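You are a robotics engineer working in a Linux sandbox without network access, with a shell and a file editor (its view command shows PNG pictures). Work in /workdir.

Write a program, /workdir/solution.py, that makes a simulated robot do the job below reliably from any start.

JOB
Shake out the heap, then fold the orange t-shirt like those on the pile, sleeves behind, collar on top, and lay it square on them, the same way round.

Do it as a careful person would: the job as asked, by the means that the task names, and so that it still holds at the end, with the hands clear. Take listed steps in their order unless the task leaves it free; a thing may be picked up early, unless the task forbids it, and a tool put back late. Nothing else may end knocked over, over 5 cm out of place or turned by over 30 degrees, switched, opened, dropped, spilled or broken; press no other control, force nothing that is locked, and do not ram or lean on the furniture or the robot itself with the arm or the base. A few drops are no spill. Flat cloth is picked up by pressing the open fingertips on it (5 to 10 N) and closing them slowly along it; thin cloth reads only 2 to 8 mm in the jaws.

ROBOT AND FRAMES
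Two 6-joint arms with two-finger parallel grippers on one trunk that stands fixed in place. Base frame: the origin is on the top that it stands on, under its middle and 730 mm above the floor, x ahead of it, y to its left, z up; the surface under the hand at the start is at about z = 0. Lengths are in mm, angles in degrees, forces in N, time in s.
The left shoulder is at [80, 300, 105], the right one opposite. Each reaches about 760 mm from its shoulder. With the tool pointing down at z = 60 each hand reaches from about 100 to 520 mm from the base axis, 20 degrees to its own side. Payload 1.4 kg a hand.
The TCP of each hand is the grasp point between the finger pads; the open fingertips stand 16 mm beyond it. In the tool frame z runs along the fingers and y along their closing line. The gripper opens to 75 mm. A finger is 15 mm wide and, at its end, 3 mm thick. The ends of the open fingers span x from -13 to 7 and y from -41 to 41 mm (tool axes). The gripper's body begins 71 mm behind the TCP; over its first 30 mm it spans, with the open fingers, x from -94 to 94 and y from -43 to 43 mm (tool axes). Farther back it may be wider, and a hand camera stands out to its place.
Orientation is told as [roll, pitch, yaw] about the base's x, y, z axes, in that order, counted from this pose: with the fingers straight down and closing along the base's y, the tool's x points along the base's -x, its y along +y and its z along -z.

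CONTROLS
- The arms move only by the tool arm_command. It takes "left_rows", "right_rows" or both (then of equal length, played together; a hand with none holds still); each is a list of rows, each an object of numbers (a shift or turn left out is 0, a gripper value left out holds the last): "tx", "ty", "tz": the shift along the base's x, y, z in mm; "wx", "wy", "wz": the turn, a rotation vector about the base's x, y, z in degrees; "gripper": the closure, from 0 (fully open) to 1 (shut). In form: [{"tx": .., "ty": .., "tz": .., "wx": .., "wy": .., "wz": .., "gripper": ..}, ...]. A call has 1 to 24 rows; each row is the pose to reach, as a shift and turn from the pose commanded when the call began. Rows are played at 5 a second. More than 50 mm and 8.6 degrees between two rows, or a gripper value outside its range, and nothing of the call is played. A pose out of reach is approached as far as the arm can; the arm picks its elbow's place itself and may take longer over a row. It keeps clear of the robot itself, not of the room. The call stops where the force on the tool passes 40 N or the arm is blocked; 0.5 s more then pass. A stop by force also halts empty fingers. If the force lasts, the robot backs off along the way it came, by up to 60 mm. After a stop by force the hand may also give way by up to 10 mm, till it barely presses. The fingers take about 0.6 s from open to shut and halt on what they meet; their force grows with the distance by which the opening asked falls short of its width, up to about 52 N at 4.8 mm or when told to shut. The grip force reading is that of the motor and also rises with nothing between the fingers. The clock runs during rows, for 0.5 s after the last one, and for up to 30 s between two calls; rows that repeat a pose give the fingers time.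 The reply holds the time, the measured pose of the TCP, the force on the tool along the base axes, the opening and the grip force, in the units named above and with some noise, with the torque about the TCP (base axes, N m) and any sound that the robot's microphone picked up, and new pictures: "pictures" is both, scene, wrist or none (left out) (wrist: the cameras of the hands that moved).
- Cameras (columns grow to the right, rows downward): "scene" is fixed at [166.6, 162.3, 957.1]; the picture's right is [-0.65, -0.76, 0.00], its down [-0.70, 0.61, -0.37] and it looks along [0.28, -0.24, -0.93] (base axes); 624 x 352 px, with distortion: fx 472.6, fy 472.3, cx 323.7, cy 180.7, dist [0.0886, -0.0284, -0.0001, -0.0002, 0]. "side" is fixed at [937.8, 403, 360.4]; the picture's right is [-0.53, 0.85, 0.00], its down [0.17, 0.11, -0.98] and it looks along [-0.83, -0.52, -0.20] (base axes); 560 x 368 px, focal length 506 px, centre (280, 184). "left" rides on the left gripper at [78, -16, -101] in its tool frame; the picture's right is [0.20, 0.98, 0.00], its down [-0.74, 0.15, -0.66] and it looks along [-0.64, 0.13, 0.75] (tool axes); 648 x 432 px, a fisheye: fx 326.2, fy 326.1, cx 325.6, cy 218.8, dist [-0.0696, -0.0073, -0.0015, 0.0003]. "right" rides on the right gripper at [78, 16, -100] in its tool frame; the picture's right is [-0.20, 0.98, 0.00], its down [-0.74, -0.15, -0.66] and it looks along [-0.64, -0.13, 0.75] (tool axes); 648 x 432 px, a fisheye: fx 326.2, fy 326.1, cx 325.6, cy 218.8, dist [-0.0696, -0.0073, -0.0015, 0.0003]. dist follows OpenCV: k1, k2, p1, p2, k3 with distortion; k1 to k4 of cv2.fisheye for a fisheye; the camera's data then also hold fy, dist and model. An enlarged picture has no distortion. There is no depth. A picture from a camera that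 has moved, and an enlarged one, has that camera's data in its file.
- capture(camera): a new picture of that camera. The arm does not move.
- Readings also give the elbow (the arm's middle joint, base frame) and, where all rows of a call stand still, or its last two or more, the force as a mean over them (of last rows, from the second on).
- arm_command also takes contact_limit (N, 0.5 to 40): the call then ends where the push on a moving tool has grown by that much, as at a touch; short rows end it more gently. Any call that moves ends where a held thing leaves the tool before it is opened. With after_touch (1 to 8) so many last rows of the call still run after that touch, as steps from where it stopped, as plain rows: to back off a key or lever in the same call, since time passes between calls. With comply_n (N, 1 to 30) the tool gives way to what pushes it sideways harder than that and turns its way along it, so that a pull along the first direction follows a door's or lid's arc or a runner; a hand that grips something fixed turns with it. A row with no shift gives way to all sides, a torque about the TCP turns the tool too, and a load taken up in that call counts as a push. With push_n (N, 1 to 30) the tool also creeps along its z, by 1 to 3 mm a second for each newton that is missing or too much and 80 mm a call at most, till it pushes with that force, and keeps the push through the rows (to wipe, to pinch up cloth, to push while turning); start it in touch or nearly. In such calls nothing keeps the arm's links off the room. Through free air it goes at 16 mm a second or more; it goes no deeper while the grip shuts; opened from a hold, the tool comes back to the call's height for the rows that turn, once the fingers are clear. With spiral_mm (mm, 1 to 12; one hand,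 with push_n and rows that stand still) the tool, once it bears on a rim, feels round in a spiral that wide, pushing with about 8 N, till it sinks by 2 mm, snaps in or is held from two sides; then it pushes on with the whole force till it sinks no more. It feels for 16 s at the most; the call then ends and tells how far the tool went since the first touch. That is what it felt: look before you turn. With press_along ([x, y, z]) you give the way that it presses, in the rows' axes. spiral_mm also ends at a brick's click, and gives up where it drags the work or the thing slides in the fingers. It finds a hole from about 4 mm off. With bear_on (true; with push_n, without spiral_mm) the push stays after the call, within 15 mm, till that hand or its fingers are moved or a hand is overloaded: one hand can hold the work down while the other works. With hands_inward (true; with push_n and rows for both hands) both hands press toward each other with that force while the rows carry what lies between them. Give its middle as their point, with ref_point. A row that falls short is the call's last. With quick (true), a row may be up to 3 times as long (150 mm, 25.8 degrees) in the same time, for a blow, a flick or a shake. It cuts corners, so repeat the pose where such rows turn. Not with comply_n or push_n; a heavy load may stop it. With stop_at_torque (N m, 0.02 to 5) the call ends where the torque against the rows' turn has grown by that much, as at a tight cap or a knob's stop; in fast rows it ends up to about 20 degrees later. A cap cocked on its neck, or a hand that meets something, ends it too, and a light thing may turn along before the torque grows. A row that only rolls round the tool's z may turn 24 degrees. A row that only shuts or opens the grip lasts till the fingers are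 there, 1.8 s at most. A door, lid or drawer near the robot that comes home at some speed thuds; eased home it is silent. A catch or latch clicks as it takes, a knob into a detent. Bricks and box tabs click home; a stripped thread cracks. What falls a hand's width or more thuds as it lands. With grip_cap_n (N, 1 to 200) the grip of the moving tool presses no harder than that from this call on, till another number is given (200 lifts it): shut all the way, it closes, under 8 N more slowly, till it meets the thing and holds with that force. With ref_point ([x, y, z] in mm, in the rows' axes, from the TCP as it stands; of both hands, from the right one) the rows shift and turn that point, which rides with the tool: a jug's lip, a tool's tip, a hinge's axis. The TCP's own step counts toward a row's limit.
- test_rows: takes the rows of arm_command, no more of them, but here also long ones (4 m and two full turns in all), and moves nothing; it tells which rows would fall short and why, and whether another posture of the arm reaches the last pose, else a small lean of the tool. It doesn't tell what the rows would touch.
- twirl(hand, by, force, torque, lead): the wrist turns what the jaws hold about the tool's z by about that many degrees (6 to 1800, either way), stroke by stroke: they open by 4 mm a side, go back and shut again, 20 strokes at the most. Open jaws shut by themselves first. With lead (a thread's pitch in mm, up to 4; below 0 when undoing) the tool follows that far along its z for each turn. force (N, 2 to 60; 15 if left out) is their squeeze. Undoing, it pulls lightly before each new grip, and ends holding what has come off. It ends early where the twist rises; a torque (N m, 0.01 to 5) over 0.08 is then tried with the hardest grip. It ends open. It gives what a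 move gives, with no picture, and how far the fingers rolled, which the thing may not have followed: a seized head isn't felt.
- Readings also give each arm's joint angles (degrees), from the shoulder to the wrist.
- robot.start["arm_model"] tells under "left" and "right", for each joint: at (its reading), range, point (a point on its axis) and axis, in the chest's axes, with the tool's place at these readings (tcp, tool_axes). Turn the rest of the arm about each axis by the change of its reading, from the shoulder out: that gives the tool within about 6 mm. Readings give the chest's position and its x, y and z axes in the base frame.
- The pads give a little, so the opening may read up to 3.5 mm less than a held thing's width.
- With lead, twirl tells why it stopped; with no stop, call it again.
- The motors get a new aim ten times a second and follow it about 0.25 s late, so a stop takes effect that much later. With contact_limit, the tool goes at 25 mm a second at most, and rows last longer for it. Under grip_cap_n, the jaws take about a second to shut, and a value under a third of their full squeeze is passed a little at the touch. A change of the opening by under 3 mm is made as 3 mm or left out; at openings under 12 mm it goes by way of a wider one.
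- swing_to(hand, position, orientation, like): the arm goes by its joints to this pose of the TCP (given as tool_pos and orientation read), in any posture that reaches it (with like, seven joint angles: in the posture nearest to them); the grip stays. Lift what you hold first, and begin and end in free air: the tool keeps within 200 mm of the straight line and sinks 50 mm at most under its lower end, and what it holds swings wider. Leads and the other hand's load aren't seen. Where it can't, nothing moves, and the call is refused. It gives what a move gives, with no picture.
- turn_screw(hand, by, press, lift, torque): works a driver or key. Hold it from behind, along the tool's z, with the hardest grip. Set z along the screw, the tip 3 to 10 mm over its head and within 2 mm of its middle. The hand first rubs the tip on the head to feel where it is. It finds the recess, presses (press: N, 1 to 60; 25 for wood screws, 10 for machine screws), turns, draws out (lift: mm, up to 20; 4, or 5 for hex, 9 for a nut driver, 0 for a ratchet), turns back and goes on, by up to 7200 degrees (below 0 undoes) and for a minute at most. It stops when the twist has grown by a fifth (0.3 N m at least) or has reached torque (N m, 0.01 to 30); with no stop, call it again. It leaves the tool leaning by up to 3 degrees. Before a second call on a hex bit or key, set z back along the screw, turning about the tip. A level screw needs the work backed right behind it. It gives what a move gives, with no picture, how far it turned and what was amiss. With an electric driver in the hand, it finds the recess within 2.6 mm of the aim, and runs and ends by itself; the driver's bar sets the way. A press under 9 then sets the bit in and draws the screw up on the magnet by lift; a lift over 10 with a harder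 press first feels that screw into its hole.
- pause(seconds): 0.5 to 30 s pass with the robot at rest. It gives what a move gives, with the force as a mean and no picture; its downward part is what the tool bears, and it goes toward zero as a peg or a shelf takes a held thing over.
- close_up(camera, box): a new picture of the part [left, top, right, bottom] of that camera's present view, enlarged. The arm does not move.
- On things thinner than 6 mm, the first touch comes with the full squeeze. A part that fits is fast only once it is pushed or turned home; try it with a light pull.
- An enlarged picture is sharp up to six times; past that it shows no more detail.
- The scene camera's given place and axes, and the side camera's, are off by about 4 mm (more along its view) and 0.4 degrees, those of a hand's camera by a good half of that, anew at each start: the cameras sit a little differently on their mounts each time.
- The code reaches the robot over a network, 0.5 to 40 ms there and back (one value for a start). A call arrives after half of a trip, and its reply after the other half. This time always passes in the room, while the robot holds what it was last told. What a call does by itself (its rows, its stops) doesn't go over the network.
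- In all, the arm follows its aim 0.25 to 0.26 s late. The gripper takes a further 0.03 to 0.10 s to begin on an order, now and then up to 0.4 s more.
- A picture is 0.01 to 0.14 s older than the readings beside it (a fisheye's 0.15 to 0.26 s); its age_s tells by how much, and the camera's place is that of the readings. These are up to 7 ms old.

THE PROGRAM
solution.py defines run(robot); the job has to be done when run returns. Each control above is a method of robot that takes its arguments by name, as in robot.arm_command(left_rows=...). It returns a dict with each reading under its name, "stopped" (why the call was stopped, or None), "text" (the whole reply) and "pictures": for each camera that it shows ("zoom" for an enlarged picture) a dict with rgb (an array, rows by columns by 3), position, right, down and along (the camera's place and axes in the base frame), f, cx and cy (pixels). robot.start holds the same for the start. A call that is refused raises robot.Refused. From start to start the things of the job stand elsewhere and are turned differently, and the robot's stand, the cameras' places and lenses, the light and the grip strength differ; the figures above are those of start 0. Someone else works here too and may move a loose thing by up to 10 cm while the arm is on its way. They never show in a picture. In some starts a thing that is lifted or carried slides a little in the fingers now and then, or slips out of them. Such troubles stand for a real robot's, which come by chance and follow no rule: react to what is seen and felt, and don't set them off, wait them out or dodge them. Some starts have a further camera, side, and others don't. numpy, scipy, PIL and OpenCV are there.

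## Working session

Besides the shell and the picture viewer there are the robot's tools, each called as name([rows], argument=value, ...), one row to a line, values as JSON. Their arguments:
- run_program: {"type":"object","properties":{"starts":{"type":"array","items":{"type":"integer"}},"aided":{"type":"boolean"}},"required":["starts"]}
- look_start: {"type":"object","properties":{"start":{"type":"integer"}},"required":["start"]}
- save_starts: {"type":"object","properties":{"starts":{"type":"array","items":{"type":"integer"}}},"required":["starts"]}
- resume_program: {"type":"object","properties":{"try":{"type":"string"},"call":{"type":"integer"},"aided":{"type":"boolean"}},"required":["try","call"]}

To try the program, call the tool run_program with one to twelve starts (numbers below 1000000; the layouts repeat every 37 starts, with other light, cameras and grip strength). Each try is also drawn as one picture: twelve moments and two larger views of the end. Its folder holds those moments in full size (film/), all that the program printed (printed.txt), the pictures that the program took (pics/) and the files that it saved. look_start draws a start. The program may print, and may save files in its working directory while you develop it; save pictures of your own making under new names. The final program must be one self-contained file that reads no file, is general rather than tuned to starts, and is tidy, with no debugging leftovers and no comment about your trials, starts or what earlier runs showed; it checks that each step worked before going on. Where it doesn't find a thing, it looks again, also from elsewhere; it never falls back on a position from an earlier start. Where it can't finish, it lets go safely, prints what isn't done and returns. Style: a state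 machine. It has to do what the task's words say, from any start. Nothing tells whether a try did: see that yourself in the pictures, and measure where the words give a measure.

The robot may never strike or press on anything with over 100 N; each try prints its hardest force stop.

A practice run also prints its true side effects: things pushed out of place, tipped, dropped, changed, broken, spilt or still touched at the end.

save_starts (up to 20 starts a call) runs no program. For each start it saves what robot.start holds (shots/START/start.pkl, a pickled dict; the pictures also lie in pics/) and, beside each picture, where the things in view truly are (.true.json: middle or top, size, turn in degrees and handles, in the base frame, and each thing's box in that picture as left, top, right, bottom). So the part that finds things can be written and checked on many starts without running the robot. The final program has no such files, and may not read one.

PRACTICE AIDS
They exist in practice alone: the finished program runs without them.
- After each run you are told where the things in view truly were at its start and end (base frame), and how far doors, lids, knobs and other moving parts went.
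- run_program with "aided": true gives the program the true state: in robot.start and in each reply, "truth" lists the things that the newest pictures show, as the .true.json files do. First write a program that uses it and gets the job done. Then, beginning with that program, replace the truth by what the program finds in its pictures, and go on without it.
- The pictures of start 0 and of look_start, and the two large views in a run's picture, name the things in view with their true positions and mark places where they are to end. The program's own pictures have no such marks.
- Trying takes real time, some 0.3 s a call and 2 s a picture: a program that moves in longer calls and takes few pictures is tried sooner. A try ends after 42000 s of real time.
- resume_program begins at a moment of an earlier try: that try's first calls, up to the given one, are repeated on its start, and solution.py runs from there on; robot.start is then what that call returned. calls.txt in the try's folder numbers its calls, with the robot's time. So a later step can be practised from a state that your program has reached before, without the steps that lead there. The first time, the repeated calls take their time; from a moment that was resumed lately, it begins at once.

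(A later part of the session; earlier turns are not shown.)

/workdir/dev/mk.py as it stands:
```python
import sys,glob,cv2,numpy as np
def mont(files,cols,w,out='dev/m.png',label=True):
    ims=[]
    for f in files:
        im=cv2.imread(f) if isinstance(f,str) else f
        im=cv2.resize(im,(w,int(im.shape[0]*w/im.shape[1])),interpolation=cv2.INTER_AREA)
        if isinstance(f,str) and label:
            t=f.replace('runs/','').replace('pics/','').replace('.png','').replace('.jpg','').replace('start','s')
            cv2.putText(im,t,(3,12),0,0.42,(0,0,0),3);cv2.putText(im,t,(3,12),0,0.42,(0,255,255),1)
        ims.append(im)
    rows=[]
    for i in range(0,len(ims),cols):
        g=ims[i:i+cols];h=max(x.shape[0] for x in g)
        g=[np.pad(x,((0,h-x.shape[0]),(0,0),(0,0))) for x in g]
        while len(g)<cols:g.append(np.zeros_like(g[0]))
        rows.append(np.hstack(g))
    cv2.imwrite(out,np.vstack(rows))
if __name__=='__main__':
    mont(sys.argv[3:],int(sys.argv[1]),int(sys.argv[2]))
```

```bash
cd /workdir; cat dev/src/c_rig.py dev/src/d_look.py dev/src/g_shirt.py
```

```text
# ---------------------------------------------------------------- motion

class Setback(Exception):
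    """A step did not go as planned, so that the things have to be looked at anew."""


PARK = np.array([-60.0, -20.0, 75.0, 80.0, 90.0, 0.0])
JAWS = 75.0
# Paces, as the longest step between two rows.
CREEP, GENTLE, STEADY, BRISK, FLICK = 14.0, 26.0, 46.0, 90.0, 140.0


def between(keys, stations):
    """Values at fractional row numbers of a table."""
    keys = np.asarray(keys, float)
    flat = keys.reshape(len(keys), -1)
    columns = [np.interp(stations, np.arange(len(keys)), column) for column in flat.T]
    return np.stack(columns, -1).reshape(np.shape(stations) + keys.shape[1:])


class Rig:
    """Both arms. Moves are queued as rows of postures and jaw openings, and played by flush."""

    def __init__(self, robot):
        self.robot, self.reply = robot, robot.start
        self.cameras = {hand: Camera(robot.start, hand) for hand in HANDS}
        self.arms = {hand: Arm(hand, np.zeros(len(ERROR_SIZES))) for hand in HANDS}
        self.random = np.random.default_rng(0)
        self.opening = dict.fromkeys(HANDS, JAWS)
        self.queue, self.aim, self.commanded = [], {}, {}
        self.take_stock()

    def take_stock(self):
        self.queue = []
        self.aim = self.joints()
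        self.commanded = {hand: read_pose(self.reply, hand) for hand in HANDS}

    def joints(self):
        return {hand: read_joints(self.reply, hand) for hand in HANDS}

    def place(self, hand):
        return self.arms[hand].pose(read_joints(self.reply, hand))[0]

    def width(self, hand):
        return self.reply[hand + "_width"]

    def stay(self, rows=1, openings=None):
        self.opening = {**self.opening, **(openings or {})}
        self.queue += [(self.aim, self.opening)] * rows

    def lead(self, paths, pace, openings=None):
        """Queue rows that take each of these hands through its postures, all in step."""
        keys = {hand: np.vstack([self.aim[hand], path]) for hand, path in paths.items()}
        legs = max(map(len, keys.values())) - 1
        stations = np.linspace(0, legs, 24 * legs + 1)
        effort = np.full(24 * legs, 1e-6)
        for hand, postures in keys.items():
            p, axes = NOMINAL[hand].pose(between(postures, stations))
            turns = Rotation.from_matrix(axes[1:] @ axes[:-1].transpose(0, 2, 1)).magnitude()
            effort = np.maximum.reduce([effort, norm(np.diff(p, axis=0)), 6.0 * np.degrees(turns)])
        spent = np.r_[0.0, np.cumsum(effort)]
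        for station in np.interp(np.linspace(0, spent[-1], int(np.ceil(spent[-1] / pace)) + 1)[1:], spent, stations):
            self.aim = {**self.aim, **{hand: between(postures, station) for hand, postures in keys.items()}}
            self.stay(1, openings)

    def flush(self):
        while self.queue:
            steps, self.queue = self.queue[:24], self.queue[24:]
            rows, ends = {}, {}
            for hand in HANDS:
                origin, origin_axes = self.commanded[hand]
                p, axes = NOMINAL[hand].pose([aim[hand] for aim, _ in steps])
                turns = Rotation.from_matrix(axes @ origin_axes.T).as_rotvec(degrees=True)
                table = np.c_[p - origin, turns, [1.0 - opening[hand] / JAWS for _, opening in steps]]
                names = ("tx", "ty", "tz", "wx", "wy", "wz", "gripper")
                rows[hand + "_rows"] = [dict(zip(names, row)) for row in table.tolist()]
                ends[hand] = p[-1], axes[-1]
            try:
                self.reply = self.robot.arm_command(**rows, quick=True)
            except self.robot.Refused as refusal:
                self.queue, self.aim = [], self.joints()
                raise Setback(f"a move was refused: {refusal}") from refusal
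            self.commanded = ends
            if self.reply["stopped"] or "out of reach" in self.reply["text"]:
                self.take_stock()
                raise Setback(f"a move ended early: {self.reply['stopped'] or 'out of reach'}")

    def gaps(self, pairs):
        """For pairs of postures: each arm's height over the table and gap to the robot, and the gap between them."""
        balls = [self.arms[hand].balls(pairs[:, i]) for i, hand in enumerate(HANDS)]
        heights = [(b[:, 5:, 2] - BALL_RADII[5:]).min(-1) for b in balls]
        return np.stack(heights + [self.arms[h].own_gap(b) for h, b in zip(HANDS, balls)] + [arms_gap(*balls)], -1)

    def travel(self, goals, openings=None):
        """Queue a way through free air to these postures."""
        ends = np.array([[self.aim[hand] for hand in HANDS], [goals.get(hand, self.aim[hand]) for hand in HANDS]])
        needed = np.minimum([100.0, 100.0, 15.0, 15.0, 30.0], self.gaps(ends).min(0) - 3.0)
        # Detours lead through blends of the two ends and the parked posture, with the first joint blended apart.
        blends = self.random.dirichlet([0.3] * 3, (1500, 2, 2, 2))[..., [0, 1, 1, 1, 1, 1], :]
        detours = (blends * np.stack([*ends, [PARK, PARK]], -1)).sum(-1)
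        ways = [ends] + [np.array([ends[0], *detour[:1 + i % 2], ends[1]]) for i, detour in enumerate(detours)]
        for way in sorted(ways, key=lambda w: np.abs(np.diff(w, axis=0)).max((1, 2)).sum() + 10 * len(w)):
            if (self.gaps(between(way, np.linspace(0, len(way) - 1, 20 * len(way)))) > needed).all():
                for pair in way[1:]:
                    self.lead(dict(zip(HANDS, pair)), BRISK, openings)
                return
        raise Setback("the arms find no free way")

    def photograph(self, hand, q):
        """A view from this posture, with the other arm parked."""
        self.travel({hand: q, OTHER[hand]: PARK}, dict.fromkeys(HANDS, 0.0))
        self.stay(2)
        self.flush()
        return View(hand, self.robot.capture(camera=hand)["pictures"][hand]["rgb"], self.joints())


# ---------------------------------------------------------------- looking

# Postures from which a hand's camera sees the marks and, between them, everything within the arm's reach.
SURVEY = np.array([
    [8, 23, 35, 67, 77, -109], [38, -10, 111, 76, 145, -95], [38, -36, 130, 76, 143, -77],
    [1, -29, 126, 70, 138, -91], [-67, -19, 118, 71, 130, -63], [-106, -26, 107, 77, 132, -107],
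    [-111, -41, 99, 76, 100, 109], [-47, -30, 97, 80, 21, 108], [-25, -41, 131, 71, 23, 80],
    [-4, -17, 94, 63, 81, 106], [26, 13, 105, -2, 24, 107], [44, 4, 102, -14, 24, 104],
    [58, 13, 76, 80, 84, 93], [42, -4, 107, 78, 34, 73], [39, -17, 110, 78, 57, 28],
    [46, 23, 53, 77, 76, -49], [51, 16, 71, 60, 60, -62]], float)


def redness(tint):
    return tint[..., 0] - tint[..., 1]


def blueness(tint):
    return tint[..., 2] - tint[..., 1]


def is_table(tint):
    return (np.abs(redness(tint)) < 0.11) & (np.abs(blueness(tint)) < 0.13) & (tint[..., 1] > -0.9)


def is_orange(tint):
    return (redness(tint) > 0.46) & (blueness(tint) < -0.1)


def is_blue(tint):
    return blueness(tint) - redness(tint) > 0.3


def disc(radius):
    return cv2.getStructuringElement(cv2.MORPH_ELLIPSE, (2 * radius + 1,) * 2)


def opened(mask, radius):
    return cv2.morphologyEx(mask.astype(np.uint8), cv2.MORPH_OPEN, disc(radius)) > 0


def closed(mask, radius):
    return cv2.morphologyEx(mask.astype(np.uint8), cv2.MORPH_CLOSE, disc(radius)) > 0


def depth_in(mask, step):
    """Distance from a mask's border, positive inside."""
    inner, outer = (cv2.distanceTransform(m.astype(np.uint8), cv2.DIST_L2, 5) for m in (mask, ~mask))
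    return np.where(mask, inner - 0.5, 0.5 - outer) * step


class Mosaic:
    """Several views laid on one level patch. Colours are tints: logarithms relative to the table's colour."""

    def __init__(self, eyes, views, grid, z):
        self.grid = grid
        pictures, self.details = map(np.array, zip(*(grid.picture(eyes.rig, view, z) for view in views)))
        self.tints = np.log(pictures + 4.0) - np.array([eyes.table_colour[v.hand] for v in views])[:, None, None]
        self.seen = self.details.max(0) > 0.1
        weights = self.details ** 6 + 1e-20
        self.tint = (self.tints * weights[..., None]).sum(0) / weights.sum(0)[..., None]

    def share(self, test):
        return (test(self.tints) * self.details ** 2).sum(0) / ((self.details ** 2).sum(0) + 1e-9) * self.seen

    def mask(self, test):
        """Where all good views agree on the colour; this leaves out what a raised thing only hides."""
        return (test(self.tints) | (self.details < 0.55 * self.details.max(0))).all(0) & self.seen


class Eyes:
    """Chooses where to look from, and takes the views."""

    def __init__(self, rig):
        self.rig, self.table_colour = rig, {}
        self.postures = rig.random.uniform([-130, -45, 35, -50, 18, -110], [160, 70, 150, 83, 162, 110], (45000, 6))
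        arm = rig.arms["left"]
        balls, (origins, axes) = arm.balls(self.postures), rig.cameras["left"].place(arm, self.postures)
        high = ((balls[:, 5:, 2] - BALL_RADII[5:]).min(1) > 175) & (origins[:, 2] > 330) & (axes[:, 2, 2] < -0.3)
        clear = (arm.own_gap(balls) > 50) & ((norm(balls[..., :2]) - BALL_RADII).min(1) > 90)
        self.postures = self.postures[high & clear & (balls[..., 1].min(1) > -100)]

    def survey(self, hand, jitter=0.0):
        postures = np.clip(SURVEY + self.rig.random.uniform(-jitter, jitter, SURVEY.shape), JOINT_LOW, JOINT_HIGH)
        return [self.rig.photograph(hand, q) for q in postures]

    def learn_colours(self, views):
        grid = Grid([[0.0, -180.0], [260.0, 180.0]], 0.0, 6.0)
        for hand in HANDS:
            pictures = [grid.picture(self.rig, view, 0.0) for view in views if view.hand == hand]
            colours = np.log(np.concatenate([rgb[detail > 0] for rgb, detail in pictures]) + 4.0)
            self.table_colour[hand] = np.median(colours - colours[:, 1:2], 0) + np.median(colours[:, 1])

    def look(self, points, count, z=0.0):
        """Views that show edges of any direction at these points sharply, and not from behind."""
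        points, options, blurs = at_height(points, z), [], []
        for hand in HANDS:
            origins, _, margins = sighting(self.rig, hand, {hand: self.postures, OTHER[hand]: PARK}, points)
            away = points - origins[:, None]
            behind = np.maximum(away[..., :2] @ heading(np.arange(0.0, 360.0, 90.0)).T / -away[..., 2:], 0.0)
            pixel = norm(away) ** 2 / -away[..., 2] / self.rig.cameras[hand].focal[0]
            blurs.append(np.where((margins > 8)[..., None], 2.0 * pixel[..., None] + 8.0 * behind, 60.0))
            options += [(hand, q) for q in self.postures]
        blurs, chosen = np.concatenate(blurs).reshape(len(options), -1), [0] * count
        for i in list(range(count)) * 2:
            others = blurs[chosen[:i] + chosen[i + 1:]].min(0, initial=60.0)
            chosen[i] = int(np.minimum(blurs, others).sum(1).argmin())
        return [self.rig.photograph(*options[i]) for i in sorted(set(chosen))]


# ---------------------------------------------------------------- the table

class Table:
    """Where the table is free for the shirt, and how high a hand has to stay elsewhere."""

    def __init__(self):
        self.grid = Grid([[-620.0, -980.0], [900.0, 980.0]], 0.0, 6.0)
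        self.bare = np.zeros(self.grid.shape, bool)
        self.room = self.inland = self.heights = None

    def update(self, eyes, views):
        mosaic = Mosaic(eyes, views, self.grid, 0.0)
        bare = mosaic.share(lambda tint: is_table(tint) | is_orange(tint)) > 0.3
        if self.inland is None:
            border = self.grid.outline(opened(mosaic.share(is_table) > 0.5, 3))
            if border is None:
                raise Setback("the table is not in sight")
            self.inland = depth_in(self.grid.fill(cv2.convexHull(border.astype(np.float32))[:, 0]), self.grid.step)
            self.bare = bare
        self.bare = np.where(mosaic.details.max(0) > 0.42, bare, self.bare) & (self.inland > 0)
        plates = (np.abs(np.abs(self.grid.points - [60.0, 0.0]) - [0.0, 300.0]) < [40.0, 104.0]).all(-1)
        free = opened(closed(self.bare | plates, 2), 2)
        self.room = depth_in(free & ~plates, self.grid.step)
        heights = np.select([self.inland < -80, ~free & (self.inland > 10)], [150.0, 66.0], 0.0)
        self.heights = cv2.dilate(heights, disc(5))
        return mosaic


# ---------------------------------------------------------------- the shirt as seen

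class Sight:
    """The shirt's outline on a level at height z."""

    def __init__(self, eyes, views, around, z):
        self.views, self.grid = views, Grid(around, 150.0, 2.0)
        self.mosaic = Mosaic(eyes, views, self.grid, z)
        self.outline = self.grid.outline(opened(closed(self.mosaic.mask(is_orange), 3), 1))
        if self.outline is None or len(self.outline) < 120:
            raise Setback("the shirt is not where it was")
        self.mask = self.grid.fill(self.outline)
        self.points = self.grid.points[self.mask]
        self.area = len(self.points) * self.grid.step ** 2
        self.whole = self.grid.sample(depth_in(np.pad(self.mosaic.seen[1:-1, 1:-1], 1), 2.0), self.outline).min() > 4

    def within(self, tip, radius=36.0):
        """A place for a pinch: the middle of the cloth near a point of the outline."""
        return self.points[norm(self.points - tip) < radius].mean(0)

    def nearest(self, point):
        return self.outline[norm(self.outline - point).argmin()]


def look_at_shirt(eyes, around, z=3.0, count=3):
    around = np.asarray(around, float)[:, :2]
    views = []
    for _ in range(3):
        grid = Grid(around, 30.0, 50.0)
        near = depth_in(grid.fill(cv2.convexHull(around.astype(np.float32))[:, 0]), grid.step) > -30
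        views += eyes.look(grid.points[near], count, z)
        sight = Sight(eyes, views, around, z)
        if sight.whole:
            break
        around, count = sight.outline + 40.0 * unit(sight.outline - sight.points.mean(0)), 2
    return sight
```

```bash
cd /workdir; cat dev/src/e_hold.py dev/src/f_spread.py; cat dev/fake.py dev/tfake.py
```

```text
# ---------------------------------------------------------------- pinching and carrying

FINGERTIP = np.array([-3.0, 0.0, 16.0])
HOVER = 115.0
PRESS = 9.0
HELD_WIDTH = 0.9
# Where a pose is out of reach the hand gives way: it tilts away from its shoulder, and twists. Least first.
GIVES = sorted(itertools.product(range(-24, 112, 4), range(-75, 76, 15)), key=lambda g: abs(g[0]) + 3 * abs(g[1]))


@dataclass
class Stroke:
    """What one hand does: it pinches at the first point of a way, and lets go at the last."""
    way: np.ndarray             # places of the fingertips
    across: np.ndarray          # heading of the line in which the fingers close, for all points or for each
    leeway: float = 90.0        # by how much that heading may be off
    keep: np.ndarray = 1.0      # share of this deviation that stays at each point
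    slant: np.ndarray = 0.0     # how far the fingers point along that heading instead of down
    opening: float = 45.0
    wipe: np.ndarray = 0.0      # shift of the opened fingers before they rise

    def stations(self):
        """The way with its approach and retreat, and the heading, keep and slant at each of these places."""
        wiped = self.way[-1] + self.wipe
        approach = [at_height(self.way[0], HOVER), self.way[0] + 22.0 * UP, self.way[0] - PRESS * UP]
        retreat = [wiped, wiped + 30.0 * UP, at_height(wiped, max(HOVER, wiped[2] + 60.0))]
        values = (np.pad(np.broadcast_to(v, len(self.way)), (2, 3), "edge") for v in (self.across, self.keep, self.slant))
        return np.vstack([approach, self.way[1:], retreat]), *values


def giving_postures(arm, tips, axes):
    """Postures with the fingertips at these places, as near to these axes as may be, and how far they are off."""
    postures, off = np.full((len(tips), 6), np.nan), np.zeros(len(tips))
    facing, open_ = turn(2, arm.bearing(tips)), np.arange(len(tips))
    local = facing.transpose(0, 2, 1) @ axes
    for tilt, twist in GIVES:
        tried = facing[open_] @ (turn(1, -tilt) @ turn(2, twist)) @ local[open_]
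        q = arm.joints(tips[open_] - tried @ FINGERTIP, tried)
        good = ~np.isnan(q[:, 0])
        if good.any():
            good[good] = arm.own_gap(arm.balls(q[good])) > 24.0
        postures[open_[good]], off[open_[good]], open_ = q[good], abs(tilt) + 2 * abs(twist), open_[~good]
        if not len(open_):
            break
    return postures, off


class Hands:
    """Plans and makes strokes, with one hand or with both in step."""

    def __init__(self, rig, table):
        self.rig, self.table = rig, table

    def clear(self, arm, postures):
        balls = arm.balls(np.nan_to_num(postures))
        over = balls[..., 9:17, 2] - BALL_RADII[9:17] - self.table.grid.sample(self.table.heights, balls[..., 9:17, :])
        return ~np.isnan(postures[..., 0]) & (over.min(-1) > -PRESS) & (arm.own_gap(balls) > 18.0)

    def options(self, hand, stroke, grasp=None):
        """Ways to make a stroke, best first: (cost, grasp, postures). A grasp is (half turn, deviation, lean)."""
        arm, (tips, across, keep, slant) = self.rig.arms[hand], stroke.stations()
        deviations = np.arange(-(stroke.leeway // 10), stroke.leeway // 10 + 1) * 10
        grasps = np.array([grasp] if grasp else list(itertools.product((90, -90), deviations, range(-42, 43, 7))))
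        half, deviation, lean = grasps.T[..., None]
        axes = turn(2, across) @ turn(1, -slant) @ turn(2, half + keep * deviation) @ turn(1, -lean) @ FINGERS_DOWN
        costs = (grasps[:, 1] / 30.0) ** 2 + (grasps[:, 2] / 25.0) ** 2
        able = self.clear(arm, arm.joints(tips[1:3] - axes[:, 1:3] @ FINGERTIP, axes[:, 1:3])).all(1)
        order = np.argsort(costs)
        best = np.concatenate([order[able[order] & (grasps[order, 0] == half)][:14] for half in (90, -90)])
        if not len(best):
            return []
        postures, off = giving_postures(arm, np.tile(tips, (len(best), 1)), axes[best].reshape(-1, 3, 3))
        postures, off = postures.reshape(len(best), -1, 6), off.reshape(len(best), -1)
        middles = (postures[:, 1:] + postures[:, :-1]) / 2
        able = self.clear(arm, postures).all(1) & self.clear(arm, middles).all(1)
        able &= np.abs(np.nan_to_num(postures[:, 1:] - middles)).max((1, 2)) < 30.0
        costs = costs[best] + off.mean(1) / 30.0 + (off[:, -4] / 25.0) ** 2
        return [(costs[i], tuple(grasps[best[i]].tolist()), postures[i]) for i in np.argsort(costs) if able[i]]

    def plan(self, strokes, grasps=None):
        """The best options for these strokes with which the arms stay apart, by hand; None if there are none."""
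        choices = []
        for hand, stroke in strokes.items():
            options = self.options(hand, stroke, grasps and grasps[hand])
            if not options:
                return None
            choices.append([Option(*option, self.rig.arms[hand].balls(option[2]), stroke) for option in options])
        for chosen in sorted(itertools.product(*choices), key=lambda options: sum(o.cost for o in options)):
            if len(chosen) == 1 or arms_gap(chosen[0].balls, chosen[1].balls).min() > 14.0:
                return dict(zip(strokes, chosen))
        return None

    def pinch(self, plan):
        """Press the open fingertips on the cloth and close them."""
        self.rig.travel({**dict.fromkeys(HANDS, PARK), **{h: o.postures[0] for h, o in plan.items()}},
                        {h: o.stroke.opening for h, o in plan.items()})
        self.rig.stay()
        self.advance(plan, slice(1, 2), STEADY)
        self.advance(plan, slice(2, 3), CREEP)
        for share in (1.0, 0.65, 0.3, 0.0):
            self.rig.stay(1, {h: share * o.stroke.opening for h, o in plan.items()})
        self.check_hold(plan)

    def advance(self, plan, part, pace):
        self.rig.lead({hand: option.postures[part] for hand, option in plan.items()}, pace)

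    def check_hold(self, plan):
        self.rig.flush()
        if any(self.rig.width(hand) < HELD_WIDTH for hand in plan):
            raise Setback("a hand is empty")

    def carry(self, plan, pace):
        self.advance(plan, slice(3, -3), pace)
        self.check_hold(plan)

    def let_go(self, plan):
        self.rig.stay(2, {hand: self.rig.width(hand) + 24.0 for hand in plan})
        self.advance(plan, slice(-3, -1), GENTLE)
        self.advance(plan, slice(-1, None), STEADY)
        self.rig.flush()

    def make(self, plan, pace):
        self.pinch(plan)
        self.carry(plan, pace)
        self.let_go(plan)

    def set_down(self):
        """From any state: lower what a hand still holds, open, and rise."""
        for hand in HANDS:
            tip, axes = self.rig.arms[hand].pose(self.rig.aim[hand])
            holds = self.rig.opening[hand] == 0 and self.rig.width(hand) >= HELD_WIDTH
            floor = self.table.grid.sample(self.table.heights, tip) + 30.0
            for heights in ([np.linspace(tip[2], min(tip[2], floor), 8)] if holds else []) + [None]:
                if heights is None:
                    self.rig.stay(2, {hand: 50.0})
                    tip, axes = self.rig.arms[hand].pose(self.rig.aim[hand])
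                    heights = np.linspace(tip[2], max(tip[2], HOVER + 30.0), 3)
                tips = at_height([tip + axes @ FINGERTIP] * len(heights), heights)
                postures, _ = giving_postures(self.rig.arms[hand], tips, np.array([axes] * len(tips)))
                postures = postures[np.cumprod(self.clear(self.rig.arms[hand], postures)) > 0]
                if len(postures):
                    self.rig.lead({hand: postures}, STEADY)
        self.rig.flush()


@dataclass
class Option:
    cost: float
    grasp: tuple
    postures: np.ndarray
    balls: np.ndarray
    stroke: Stroke


# ---------------------------------------------------------------- shaking out

SHAKE_HEIGHT, HANG_HEIGHT = 490.0, 425.0


def dense(keys, count):
    """A table with `count` rows on each of its legs."""
    return between(keys, np.arange(count * (len(keys) - 1) + 1) / count)


@dataclass
class Lane:
    """A strip of table along which the hanging shirt is drawn toward the robot."""
    end: np.ndarray
    bearing: float
    run: float

    def place(self, hand, span, out, z):
        along = heading(self.bearing)
        return at_height(self.end + np.multiply.outer(out, along) + NOMINAL[hand].side * span / 2 * left_of(along), z)


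def find_lanes(table, span, shape):
    """Lanes, best first, for cloth held by this span; shape lists (out, aside, weight) of where it will lie."""
    ends = Grid([[90.0, -390.0], [330.0, 390.0]], 0.0, 15.0).points.reshape(-1, 2)
    ends, bearings = np.repeat(ends, 13, 0), np.tile(np.linspace(-48, 48, 13), len(ends))
    along, aside = heading(bearings), heading(bearings + 90)
    spots = ends[:, None] + shape[:, :1] * along[:, None] + shape[:, 1:2] * aside[:, None]
    costs = (np.maximum(25.0 - table.grid.sample(table.room, spots), 0.0) / 25.0) ** 2 @ shape[:, 2]
    runs = np.full(len(ends), 450.0)
    for arm in NOMINAL.values():
        hand = ends + arm.side * span / 2 * aside
        offset = hand - arm.foot[:2]
        plate = norm(np.maximum(np.abs(offset) - [36.0, 100.0], 0.0))
        cramped = [150 - norm(offset), 45 - plate, 135 - norm(hand), 30 - table.grid.sample(table.room, hand)]
        edge = ends[:, None] + np.linspace(-135, 135, 7)[:, None] * aside[:, None]
        cramped.append(130 - norm(edge - arm.foot[:2]).min(1))
        costs += (np.maximum(cramped, 0.0) ** 2).sum(0) / 50.0
        runs = np.minimum(runs, np.sqrt(np.maximum(665.0 ** 2 - (offset * aside).sum(1) ** 2, 0)) - (offset * along).sum(1))
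        far = ends + shape[:, 0].max() * along + arm.side * 130.0 * aside
        costs += (np.maximum(norm(far - arm.foot[:2]) - 500.0, 0.0) / 70.0) ** 2
    costs += ((450.0 - runs) / 40.0) ** 2 + (bearings / 60.0) ** 2
    for _ in range(4):
        i = costs.argmin()
        yield Lane(ends[i], bearings[i], runs[i])
        costs[(norm(ends - ends[i]) < 25) & (np.abs(bearings - bearings[i]) < 20)] = np.inf


def lay_down(lane, hand, span):
    share = np.linspace(1.0, 0.0, 9)
    return lane.place(hand, span, lane.run * share, 10.0 + (HANG_HEIGHT - 10.0) * share ** 1.25)


def plan_spread(hands, points, span, shape):
    """A plan to take the shirt at two points (left hand, right hand), lift it over a lane and lay it along it."""
    facing = angle(points[0] - points[1]) - 90.0
    for lane in find_lanes(hands.table, span, shape):
        strokes = {}
        for hand, point in zip(HANDS, points):
            # The line between the hands turns about its middle, so that the cloth is not pulled on the way.
            share = np.linspace(0.0, 1.0, 7)
            across = facing + wrap(lane.bearing - facing) * share
            middles = between([np.mean(points, 0), lane.place(hand, 0.0, 0.6 * lane.run, 0.0)[:2]], share)
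            aside = NOMINAL[hand].side * (norm(points[0] - points[1]) / 2 - 8.0 * share[:, None]) * heading(across + 90)
            lift = at_height(middles + aside, 70.0 + (SHAKE_HEIGHT - 70.0) * share ** 0.7)
            way = np.vstack([at_height(point, 0.0), lift, lay_down(lane, hand, span)])
            strokes[hand] = Stroke(way, np.pad(across, (1, 9), "edge"), keep=np.pad(1 - share, (1, 9), "edge"),
                                   wipe=at_height(-20.0 * heading(lane.bearing), 0.0))
        plan = hands.plan(strokes)
        if plan:
            return plan, lane
    return None


def spread(hands, plan, lane, span=None):
    """Lift the shirt, draw it taut (to span, if that is known), shake it and lay it down."""
    rig, grasps = hands.rig, {hand: option.grasp for hand, option in plan.items()}

    def onward(ways):
        strokes = {h: replace(o.stroke, way=np.vstack([o.stroke.way[:8], ways(h)])) for h, o in plan.items()}
        strokes = {h: replace(s, across=s.across[:len(s.way)], keep=s.keep[:len(s.way)]) for h, s in strokes.items()}
        return hands.plan(strokes, grasps)

    def aloft(width, moves, pace):
        further = onward(lambda hand: [lane.place(hand, width, 0.6 * lane.run + out, SHAKE_HEIGHT + up) for out, up in moves])
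        for i in range(len(moves) if further else 0):
            hands.advance(further, slice(10 + i, 11 + i), pace)
        return further

    hands.pinch(plan)
    hands.advance(plan, slice(3, 4), STEADY)
    hands.advance(plan, slice(4, 10), 70.0)
    hands.check_hold(plan)
    width = norm(plan["left"].stroke.way[7] - plan["right"].stroke.way[7])
    while True:
        lag = norm(np.subtract(*(rig.arms[h].pose(rig.aim[h])[0] for h in HANDS))) - norm(rig.place("left") - rig.place("right"))
        if lag > 20.0 or width >= (span or 520.0) or not aloft(min(width + 36.0, span or 520.0), [(0, 0)], STEADY):
            break
        width = min(width + 36.0, span or 520.0)
        hands.check_hold(plan)
    width -= 2.0 * max(lag - 8.0, 0.0)
    aloft(width, [(-50, -80), (40, 0), (-50, -80), (40, 0)], FLICK)
    for shift, narrowing in itertools.product((0.0, 30.0, 60.0), (0.0, 30.0)):
        moved = replace(lane, end=lane.end + shift * heading(lane.bearing), run=lane.run - 1.5 * shift)
        further = onward(lambda hand: lay_down(moved, hand, width - narrowing))
        if further:
            break
    plan = further or plan
    hands.advance(plan, slice(10, 11), 70.0)
    hands.advance(plan, slice(11, -3), STEADY)
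    hands.check_hold(plan)
    hands.let_go(plan)


def plan_fetch(hands, hand, point, lane):
    """A plan to lift the shirt by one point and draw it across the lane, where both hands reach it."""
    middle = min(0.45 * lane.run, 170.0)
    keys = [at_height(point, 0.0), at_height(point + [40.0, 0.0], 260.0), lane.place(hand, -200.0, middle, SHAKE_HEIGHT),
            lane.place(hand, 300.0, middle, 25.0)]
    way = dense(keys, 6)
    return hands.plan({hand: Stroke(way, np.unwrap(NOMINAL[hand].bearing(way), period=360.0) + 90.0)})


"""kinematic stand-in for the robot (no cloth), to catch errors before a real run"""
import pickle, numpy as np
from scipy.spatial.transform import Rotation
class Fake:
    class Refused(Exception): pass
    def __init__(s, S, start=0):
        s.S=S; s.start=pickle.load(open(f'/workdir/shots/{start}/start.pkl','rb')); s.r=dict(s.start); s.cmd={h:S['read_pose'](s.start,h) for h in S['HANDS']}
        import json,glob
        s.start['truth']=json.load(open(glob.glob(f'/workdir/shots/{start}/pics/*scene.true.json')[0]))['things']
    def arm_command(s, quick=False, pictures=None, **kw):
        S=s.S; r=dict(s.r); r['stopped']=None; r['text']=''
        for h in S['HANDS']:
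            rows=kw.get(h+'_rows')
            if not rows: continue
            p0,a0=s.cmd[h]; pl,al=p0,a0
            for w in rows:
                p=p0+[w['tx'],w['ty'],w['tz']]; a=Rotation.from_rotvec([w['wx'],w['wy'],w['wz']],degrees=True).as_matrix()@a0
                assert np.linalg.norm(p-pl)<150 and np.degrees(Rotation.from_matrix(a@al.T).magnitude())<25.8 and 0<=w['gripper']<=1
                q=S['NOMINAL'][h].joints(p,a); assert not np.isnan(q).any(),(h,p); pl,al=p,a
            s.cmd[h]=p,a; r[h+'_tool_pos']=p.tolist(); r[h+'_orientation']=Rotation.from_matrix(a@S['FINGERS_DOWN']).as_euler('xyz',degrees=True).tolist()
            r[h+'_joint angles']=np.insert(q,2,0).tolist(); r[h+'_width']=max(5,75*(1-w['gripper'])); n=len(rows)
        r['time_s']=s.r['time_s']+0.5+0.2*n; s.r=r; return r
    def capture(s,camera): return s.r
    def test_rows(s,**kw): return {'text':''}
import cv2
class Painter(Fake):
    """renders a flat picture of the table for the hand cameras"""
    def __init__(s,S,start,polys):
        super().__init__(S,start); s.g=S['Grid']([[-700,-1000],[1000,1000]],0,2.); s.polys=polys; s.cams={h:S['Camera'](s.start,h) for h in S['HANDS']}
        s.rays={h:c.rays(np.moveaxis(np.indices((432,648))[::-1],0,-1).astype(float)) for h,c in s.cams.items()}
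    def capture(s,camera):
        S=s.S; im=np.zeros(s.g.shape+(3,),'u1'); im[:]=(180,160,120)
        for p,c in s.polys+[([[24,y-100],[96,y-100],[96,y+100],[24,y+100]],(50,50,55)) for y in(300,-300)]: im[s.g.fill(np.array(p,float))]=c
        o,a=s.cams[camera].place(S['Arm'](camera,np.zeros(15)),S['read_joints'](s.r,camera)); w=s.rays[camera]@a.T; P=o+w*(o[2]/np.maximum(-w[...,2:],1e-3))
        return dict(s.r,pictures={camera:dict(rgb=cv2.remap(im,s.g.cells(P).astype('f4'),None,1))})
import sys,os; sys.path.insert(0,'/workdir/dev'); from fake import *
os.chdir('/tmp/w'); exec(compile(open('/workdir/solution.py').read(),'/workdir/solution.py','exec'))
def rect(t): return np.array(t['centre'][:2])+np.array([[1,1],[1,-1],[-1,-1],[-1,1]])*t['size'][:2]/2@turn(2,t['yaw'])[:2,:2].T
s=int(sys.argv[1]); f=Painter(globals(),s,[]); T={t['name']:t for t in f.start['truth']}; o=T['orange t-shirt']; shirt=np.array(o['corners'])[:,:2]
if len(sys.argv)>2:
    H=np.array([[0,150],[245,145],[225,195],[320,235],[375,150],[400,55],[390,0]],float); shirt=np.vstack([H,H[::-1]*[1,-1]])+[130,-250]
    o.update(own_corners=[[130,-100,0],[130,-400,0],[450,-15,0],[450,-485,0]],neck=[520,-250,0],lies_open=1)
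f.polys=[([[-150,420],[650,420],[650,-800],[-150,-800]],(140,168,146)),(rect(T['linen board']),(120,95,70)),(rect(T['folded blue t-shirt']),(60,90,140)),(rect(T['small wash basket']),(170,150,100)),(shirt,(170,90,55))]
run(f)
```

```bash
cd /workdir; for s in 0 1 2 3 4 6 8 12 20 25 31 33; do echo "== $s"; grep -v '^  #' runs/010_start$s/log.txt | grep -v '^CAL' | grep -v '^PLAN.*None' | cut -c1-70 | grep -v '^PLAN' | awk '{printf "%s | ", $0} END {print ""}' | sed -e "s/{'own_corners'[^|]*//g" -e 's/LOOK //g' -e 's/call [0-9]* area//g'; done; python3 dev/mk.py 6 300 runs/010_start0/v*.jpg runs/010_start2/v*.jpg
```

```text
== 0
VARIANT 1 0 | 0 tips  25740 | 1 hem  71228 | 2 lobe  69896 | 3 lobe  101256 | 4 lobe  105192 | 5 sh  105068 | 6 sh front  116740 | 7 sh front  124560 | 8 hem front  117404 | 9 gave up  115816 | 
== 1
VARIANT 1 0 | 0 tips  26304 | 1 hem  67804 | 2 lobe front  90828 | 3 lobe  93816 | 4 sh  118980 | 5 sh  117184 | 6 tuck sleeve sl0  119804 | TUCK sleeve [('right', (-90.0, 0.0, 0.0))] | 7 tuck hem sl0  108168 | TUCK hem [('right', (-90.0, 0.0, 7.0))] | 8 tuck any sl0  111164 | TUCK any [('right', (-90.0, 0.0, 0.0))] | 9 tuck sleeve sl0  102088 | TUCK sleeve [('right', (90.0, 0.0, -7.0))] | 10 end  73424 | 
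== 2
VARIANT 0 1 | 0 tips  26508 | 1 hem  66860 | 2 sh front  106432 | 3 lobe  95092 | 4 lobe  79516 | 5 lobe  92872 | 6 lobe front  102196 | 7 sh  102236 | 8 sh  116296 | 9 gave up  119884 | 
== 3
VARIANT 1 1 | 0 tips  27164 | 1 lobe  72072 | 2 lobe  60768 | 3 lobe  63496 | 4 lobe  84076 | 5 lobe front  104912 | 6 hem  109168 | 7 sh front  125112 | 8 sh  112272 | 9 gave up  126528 | 
== 4
VARIANT 1 1 | 0 tips  26196 | 1 lobe  40772 | 2 sh front  105428 | 3 sh  120976 | 4 sh  108584 | 5 sh  111628 | 6 sh  110748 | 7 lobe  106468 | 8 hem  73752 | 9 gave up  76864 | 
== 6
VARIANT 1 1 | 0 tips  27456 | 1 hem  92996 | 2 sh front  115496 | 3 lobe  102488 | 4 lobe front  92576 | 5 lobe  88168 | 6 hem  97776 | 7 sh  112020 | SETBACK a hand is empty | 8 sh  112040 | SETBACK a move ended early: stopped in row 15 (left hand): the force o | 9 gave up  112720 | 
== 8
VARIANT 0 1 | 0 tips  26332 | 1 lobe  68684 | 2 lobe front  124880 | 3 lobe  96372 | 4 hem front  108472 | 5 tuck hem sl25  124208 | TUCK hem [('left', (90.0, 10.0, -7.0))] | SETBACK a move ended early: out of reach | Traceback (most recent call last): |   File "solution.py", line 1002, in main |     try: hands.make(plan, GENTLE) |          ~~~~~~~~~~^^^^^^^^^^^^^^ |   File "solution.py", line 699, in make |     self.carry(plan, pace) |     ~~~~~~~~~~^^^^^^^^^^^^ |   File "solution.py", line 689, in carry |     self.check_hold(plan) |     ~~~~~~~~~~~~~~~^^^^^^ |   File "solution.py", line 683, in check_hold |     self.rig.flush() |     ~~~~~~~~~~~~~~^^ |   File "solution.py", line 408, in flush |     raise Setback(f"a move ended early: {self.reply['stopped'] or 'out | <run_path>.Setback: a move ended early: out of reach |  | During handling of the above exception, another exception occurred: |  | Traceback (most recent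 call last): |   File "solution.py", line 944, in run |     try: main(robot, var) |          ~~~~^^^^^^^^^^^^ |   File "solution.py", line 1003, in main |     except Setback as e: log('SETBACK', e); hands.set_down() |                                             ~~~~~~~~~~~~~~^^ |   File "solution.py", line 718, in set_down |     self.rig.flush() |     ~~~~~~~~~~~~~~^^ |   File "solution.py", line 408, in flush |     raise Setback(f"a move ended early: {self.reply['stopped'] or 'out | <run_path>.Setback: a move ended early: out of reach |  | 
== 12
VARIANT 1 0 | 0 tips  26324 | 1 hem  71680 | 2 sh front  111668 | 3 hem  110600 | 4 sh front  106920 | 5 hem  93836 | 6 hem front  95712 | 7 sh front  120760 | 8 lobe  116100 | 9 gave up  121132 | 
== 20
VARIANT 2 1 | 0 tips  25832 | 1 hem  67148 | 2 lobe  65672 | 3 lobe  97452 | 4 hem  104360 | 5 hem  113980 | 6 tuck mid sl25  118064 | TUCK mid [('right', (90.0, 0.0, 0.0))] | 7 tuck sleeve sl25  110156 | TUCK sleeve [('left', (-90.0, -10.0, -7.0))] | 8 tuck any sl25  111636 | TUCK any [('right', (90.0, 20.0, -7.0))] | 9 tuck mid sl25  106892 | TUCK mid [('right', (-90.0, 0.0, 0.0))] | 10 tuck sleeve sl25  88188 | TUCK sleeve [('right', (-90.0, 0.0, 0.0))] | 11 tuck any sl25  79828 | TUCK any [('right', (-90.0, 0.0, -7.0))] | 12 end  79596 | 
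== 25
VARIANT 0 1 | 0 fetch  25432 | 1 tips  33872 | 2 lobe  80712 | 3 lobe front  94352 | 4 hem  100180 | 5 sh front  135420 | 6 sh  111456 | 7 tuck hem sl25  125788 | TUCK hem [('left', (-90.0, 0.0, 14.0))] | 8 tuck sleeve sl25  115592 | TUCK sleeve [('left', (-90.0, 0.0, 0.0))] | 9 tuck any sl25  104048 | TUCK any [('left', (-90.0, 0.0, 0.0))] | 10 tuck hem sl25  103500 | TUCK hem [('left', (90.0, 10.0, 35.0))] | 11 tuck sleeve sl25  90904 | TUCK sleeve [('left', (90.0, 0.0, 0.0))] | 12 tuck any sl25  87264 | TUCK any [('left', (90.0, 0.0, 0.0))] | 13 end  85516 | 
== 31
VARIANT 1 1 | 0 tips  25960 | 1 hem  59532 | 2 tuck sleeve sl25  123780 | TUCK sleeve [('left', (90.0, -10.0, 7.0))] | 3 tuck any sl25  98404 | TUCK any [('right', (90.0, -30.0, -21.0))] | 4 tuck sleeve sl25  97652 | TUCK sleeve [('right', (-90.0, 0.0, 0.0))] | 5 tuck hem sl25  76900 | TUCK hem [('right', (-90.0, 10.0, -35.0))] | SETBACK a move ended early: stopped in row 12 (right hand): the arm wa | 6 tuck any sl25  77148 | TUCK any [('right', (-90.0, 20.0, -28.0))] | SETBACK a move ended early: stopped in row 12 (right hand): the arm wa | 7 end  77360 | 
== 33
VARIANT 2 0 | 0 tips  26216 | 1 lobe  72676 | 2 hem front  134708 | 3 sh front  128432 | 4 sh  118760 | SETBACK a move ended early: out of reach | Traceback (most recent call last): |   File "solution.py", line 978, in main |     spread(hands, *r, span); held = kind |     ~~~~~~^^^^^^^^^^^^^^^^^ |   File "solution.py", line 841, in spread |     hands.let_go(plan) |     ~~~~~~~~~~~~^^^^^^ |   File "solution.py", line 695, in let_go |     self.rig.flush() |     ~~~~~~~~~~~~~~^^ |   File "solution.py", line 408, in flush |     raise Setback(f"a move ended early: {self.reply['stopped'] or 'out | <run_path>.Setback: a move ended early: out of reach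 |  | During handling of the above exception, another exception occurred: |  | Traceback (most recent call last): |   File "solution.py", line 944, in run |     try: main(robot, var) |          ~~~~^^^^^^^^^^^^ |   File "solution.py", line 987, in main |     log('SETBACK', e); hands.set_down(); around = np.vstack([np.array( |                        ~~~~~~~~~~~~~~^^ |   File "solution.py", line 718, in set_down |     self.rig.flush() |     ~~~~~~~~~~~~~~^^ |   File "solution.py", line 408, in flush |     raise Setback(f"a move ended early: {self.reply['stopped'] or 'out | <run_path>.Setback: a move ended early: out of reach |  | 
```

View /workdir/dev/m.png

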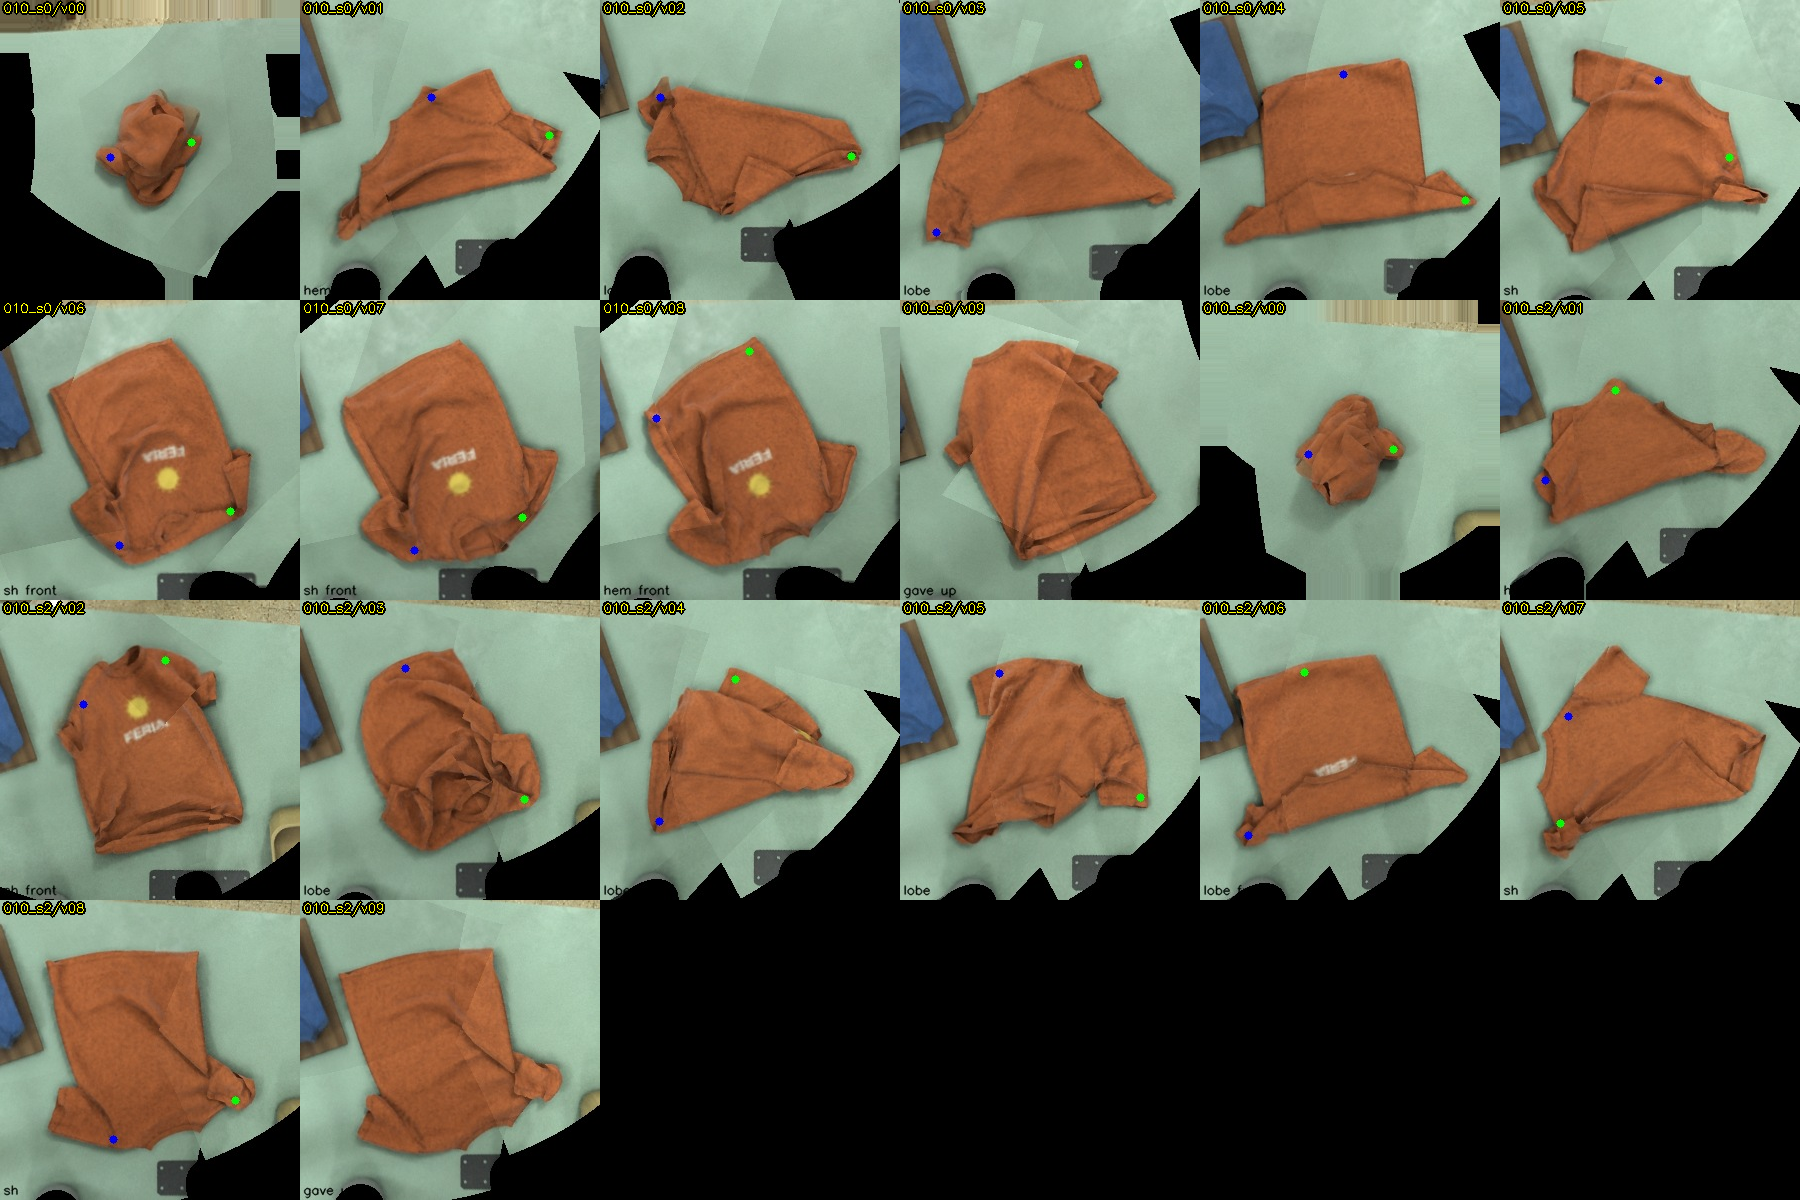

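```bash
cd /workdir; python3 dev/mk.py 7 280 runs/010_start1/v*.jpg runs/010_start3/v*.jpg runs/010_start20/v*.jpg; cp dev/m.png dev/m0.png;  python3 dev/mk.py 7 280 runs/010_start25/v*.jpg runs/010_start31/v*.jpg runs/010_start33/v*.jpg runs/010_start8/v*.jpg; cp dev/m.png dev/m1.png; python3 dev/mk.py 7 280 runs/010_start4/v*.jpg runs/010_start6/v*.jpg runs/010_start12/v*.jpg
```

```text
(no output)
```

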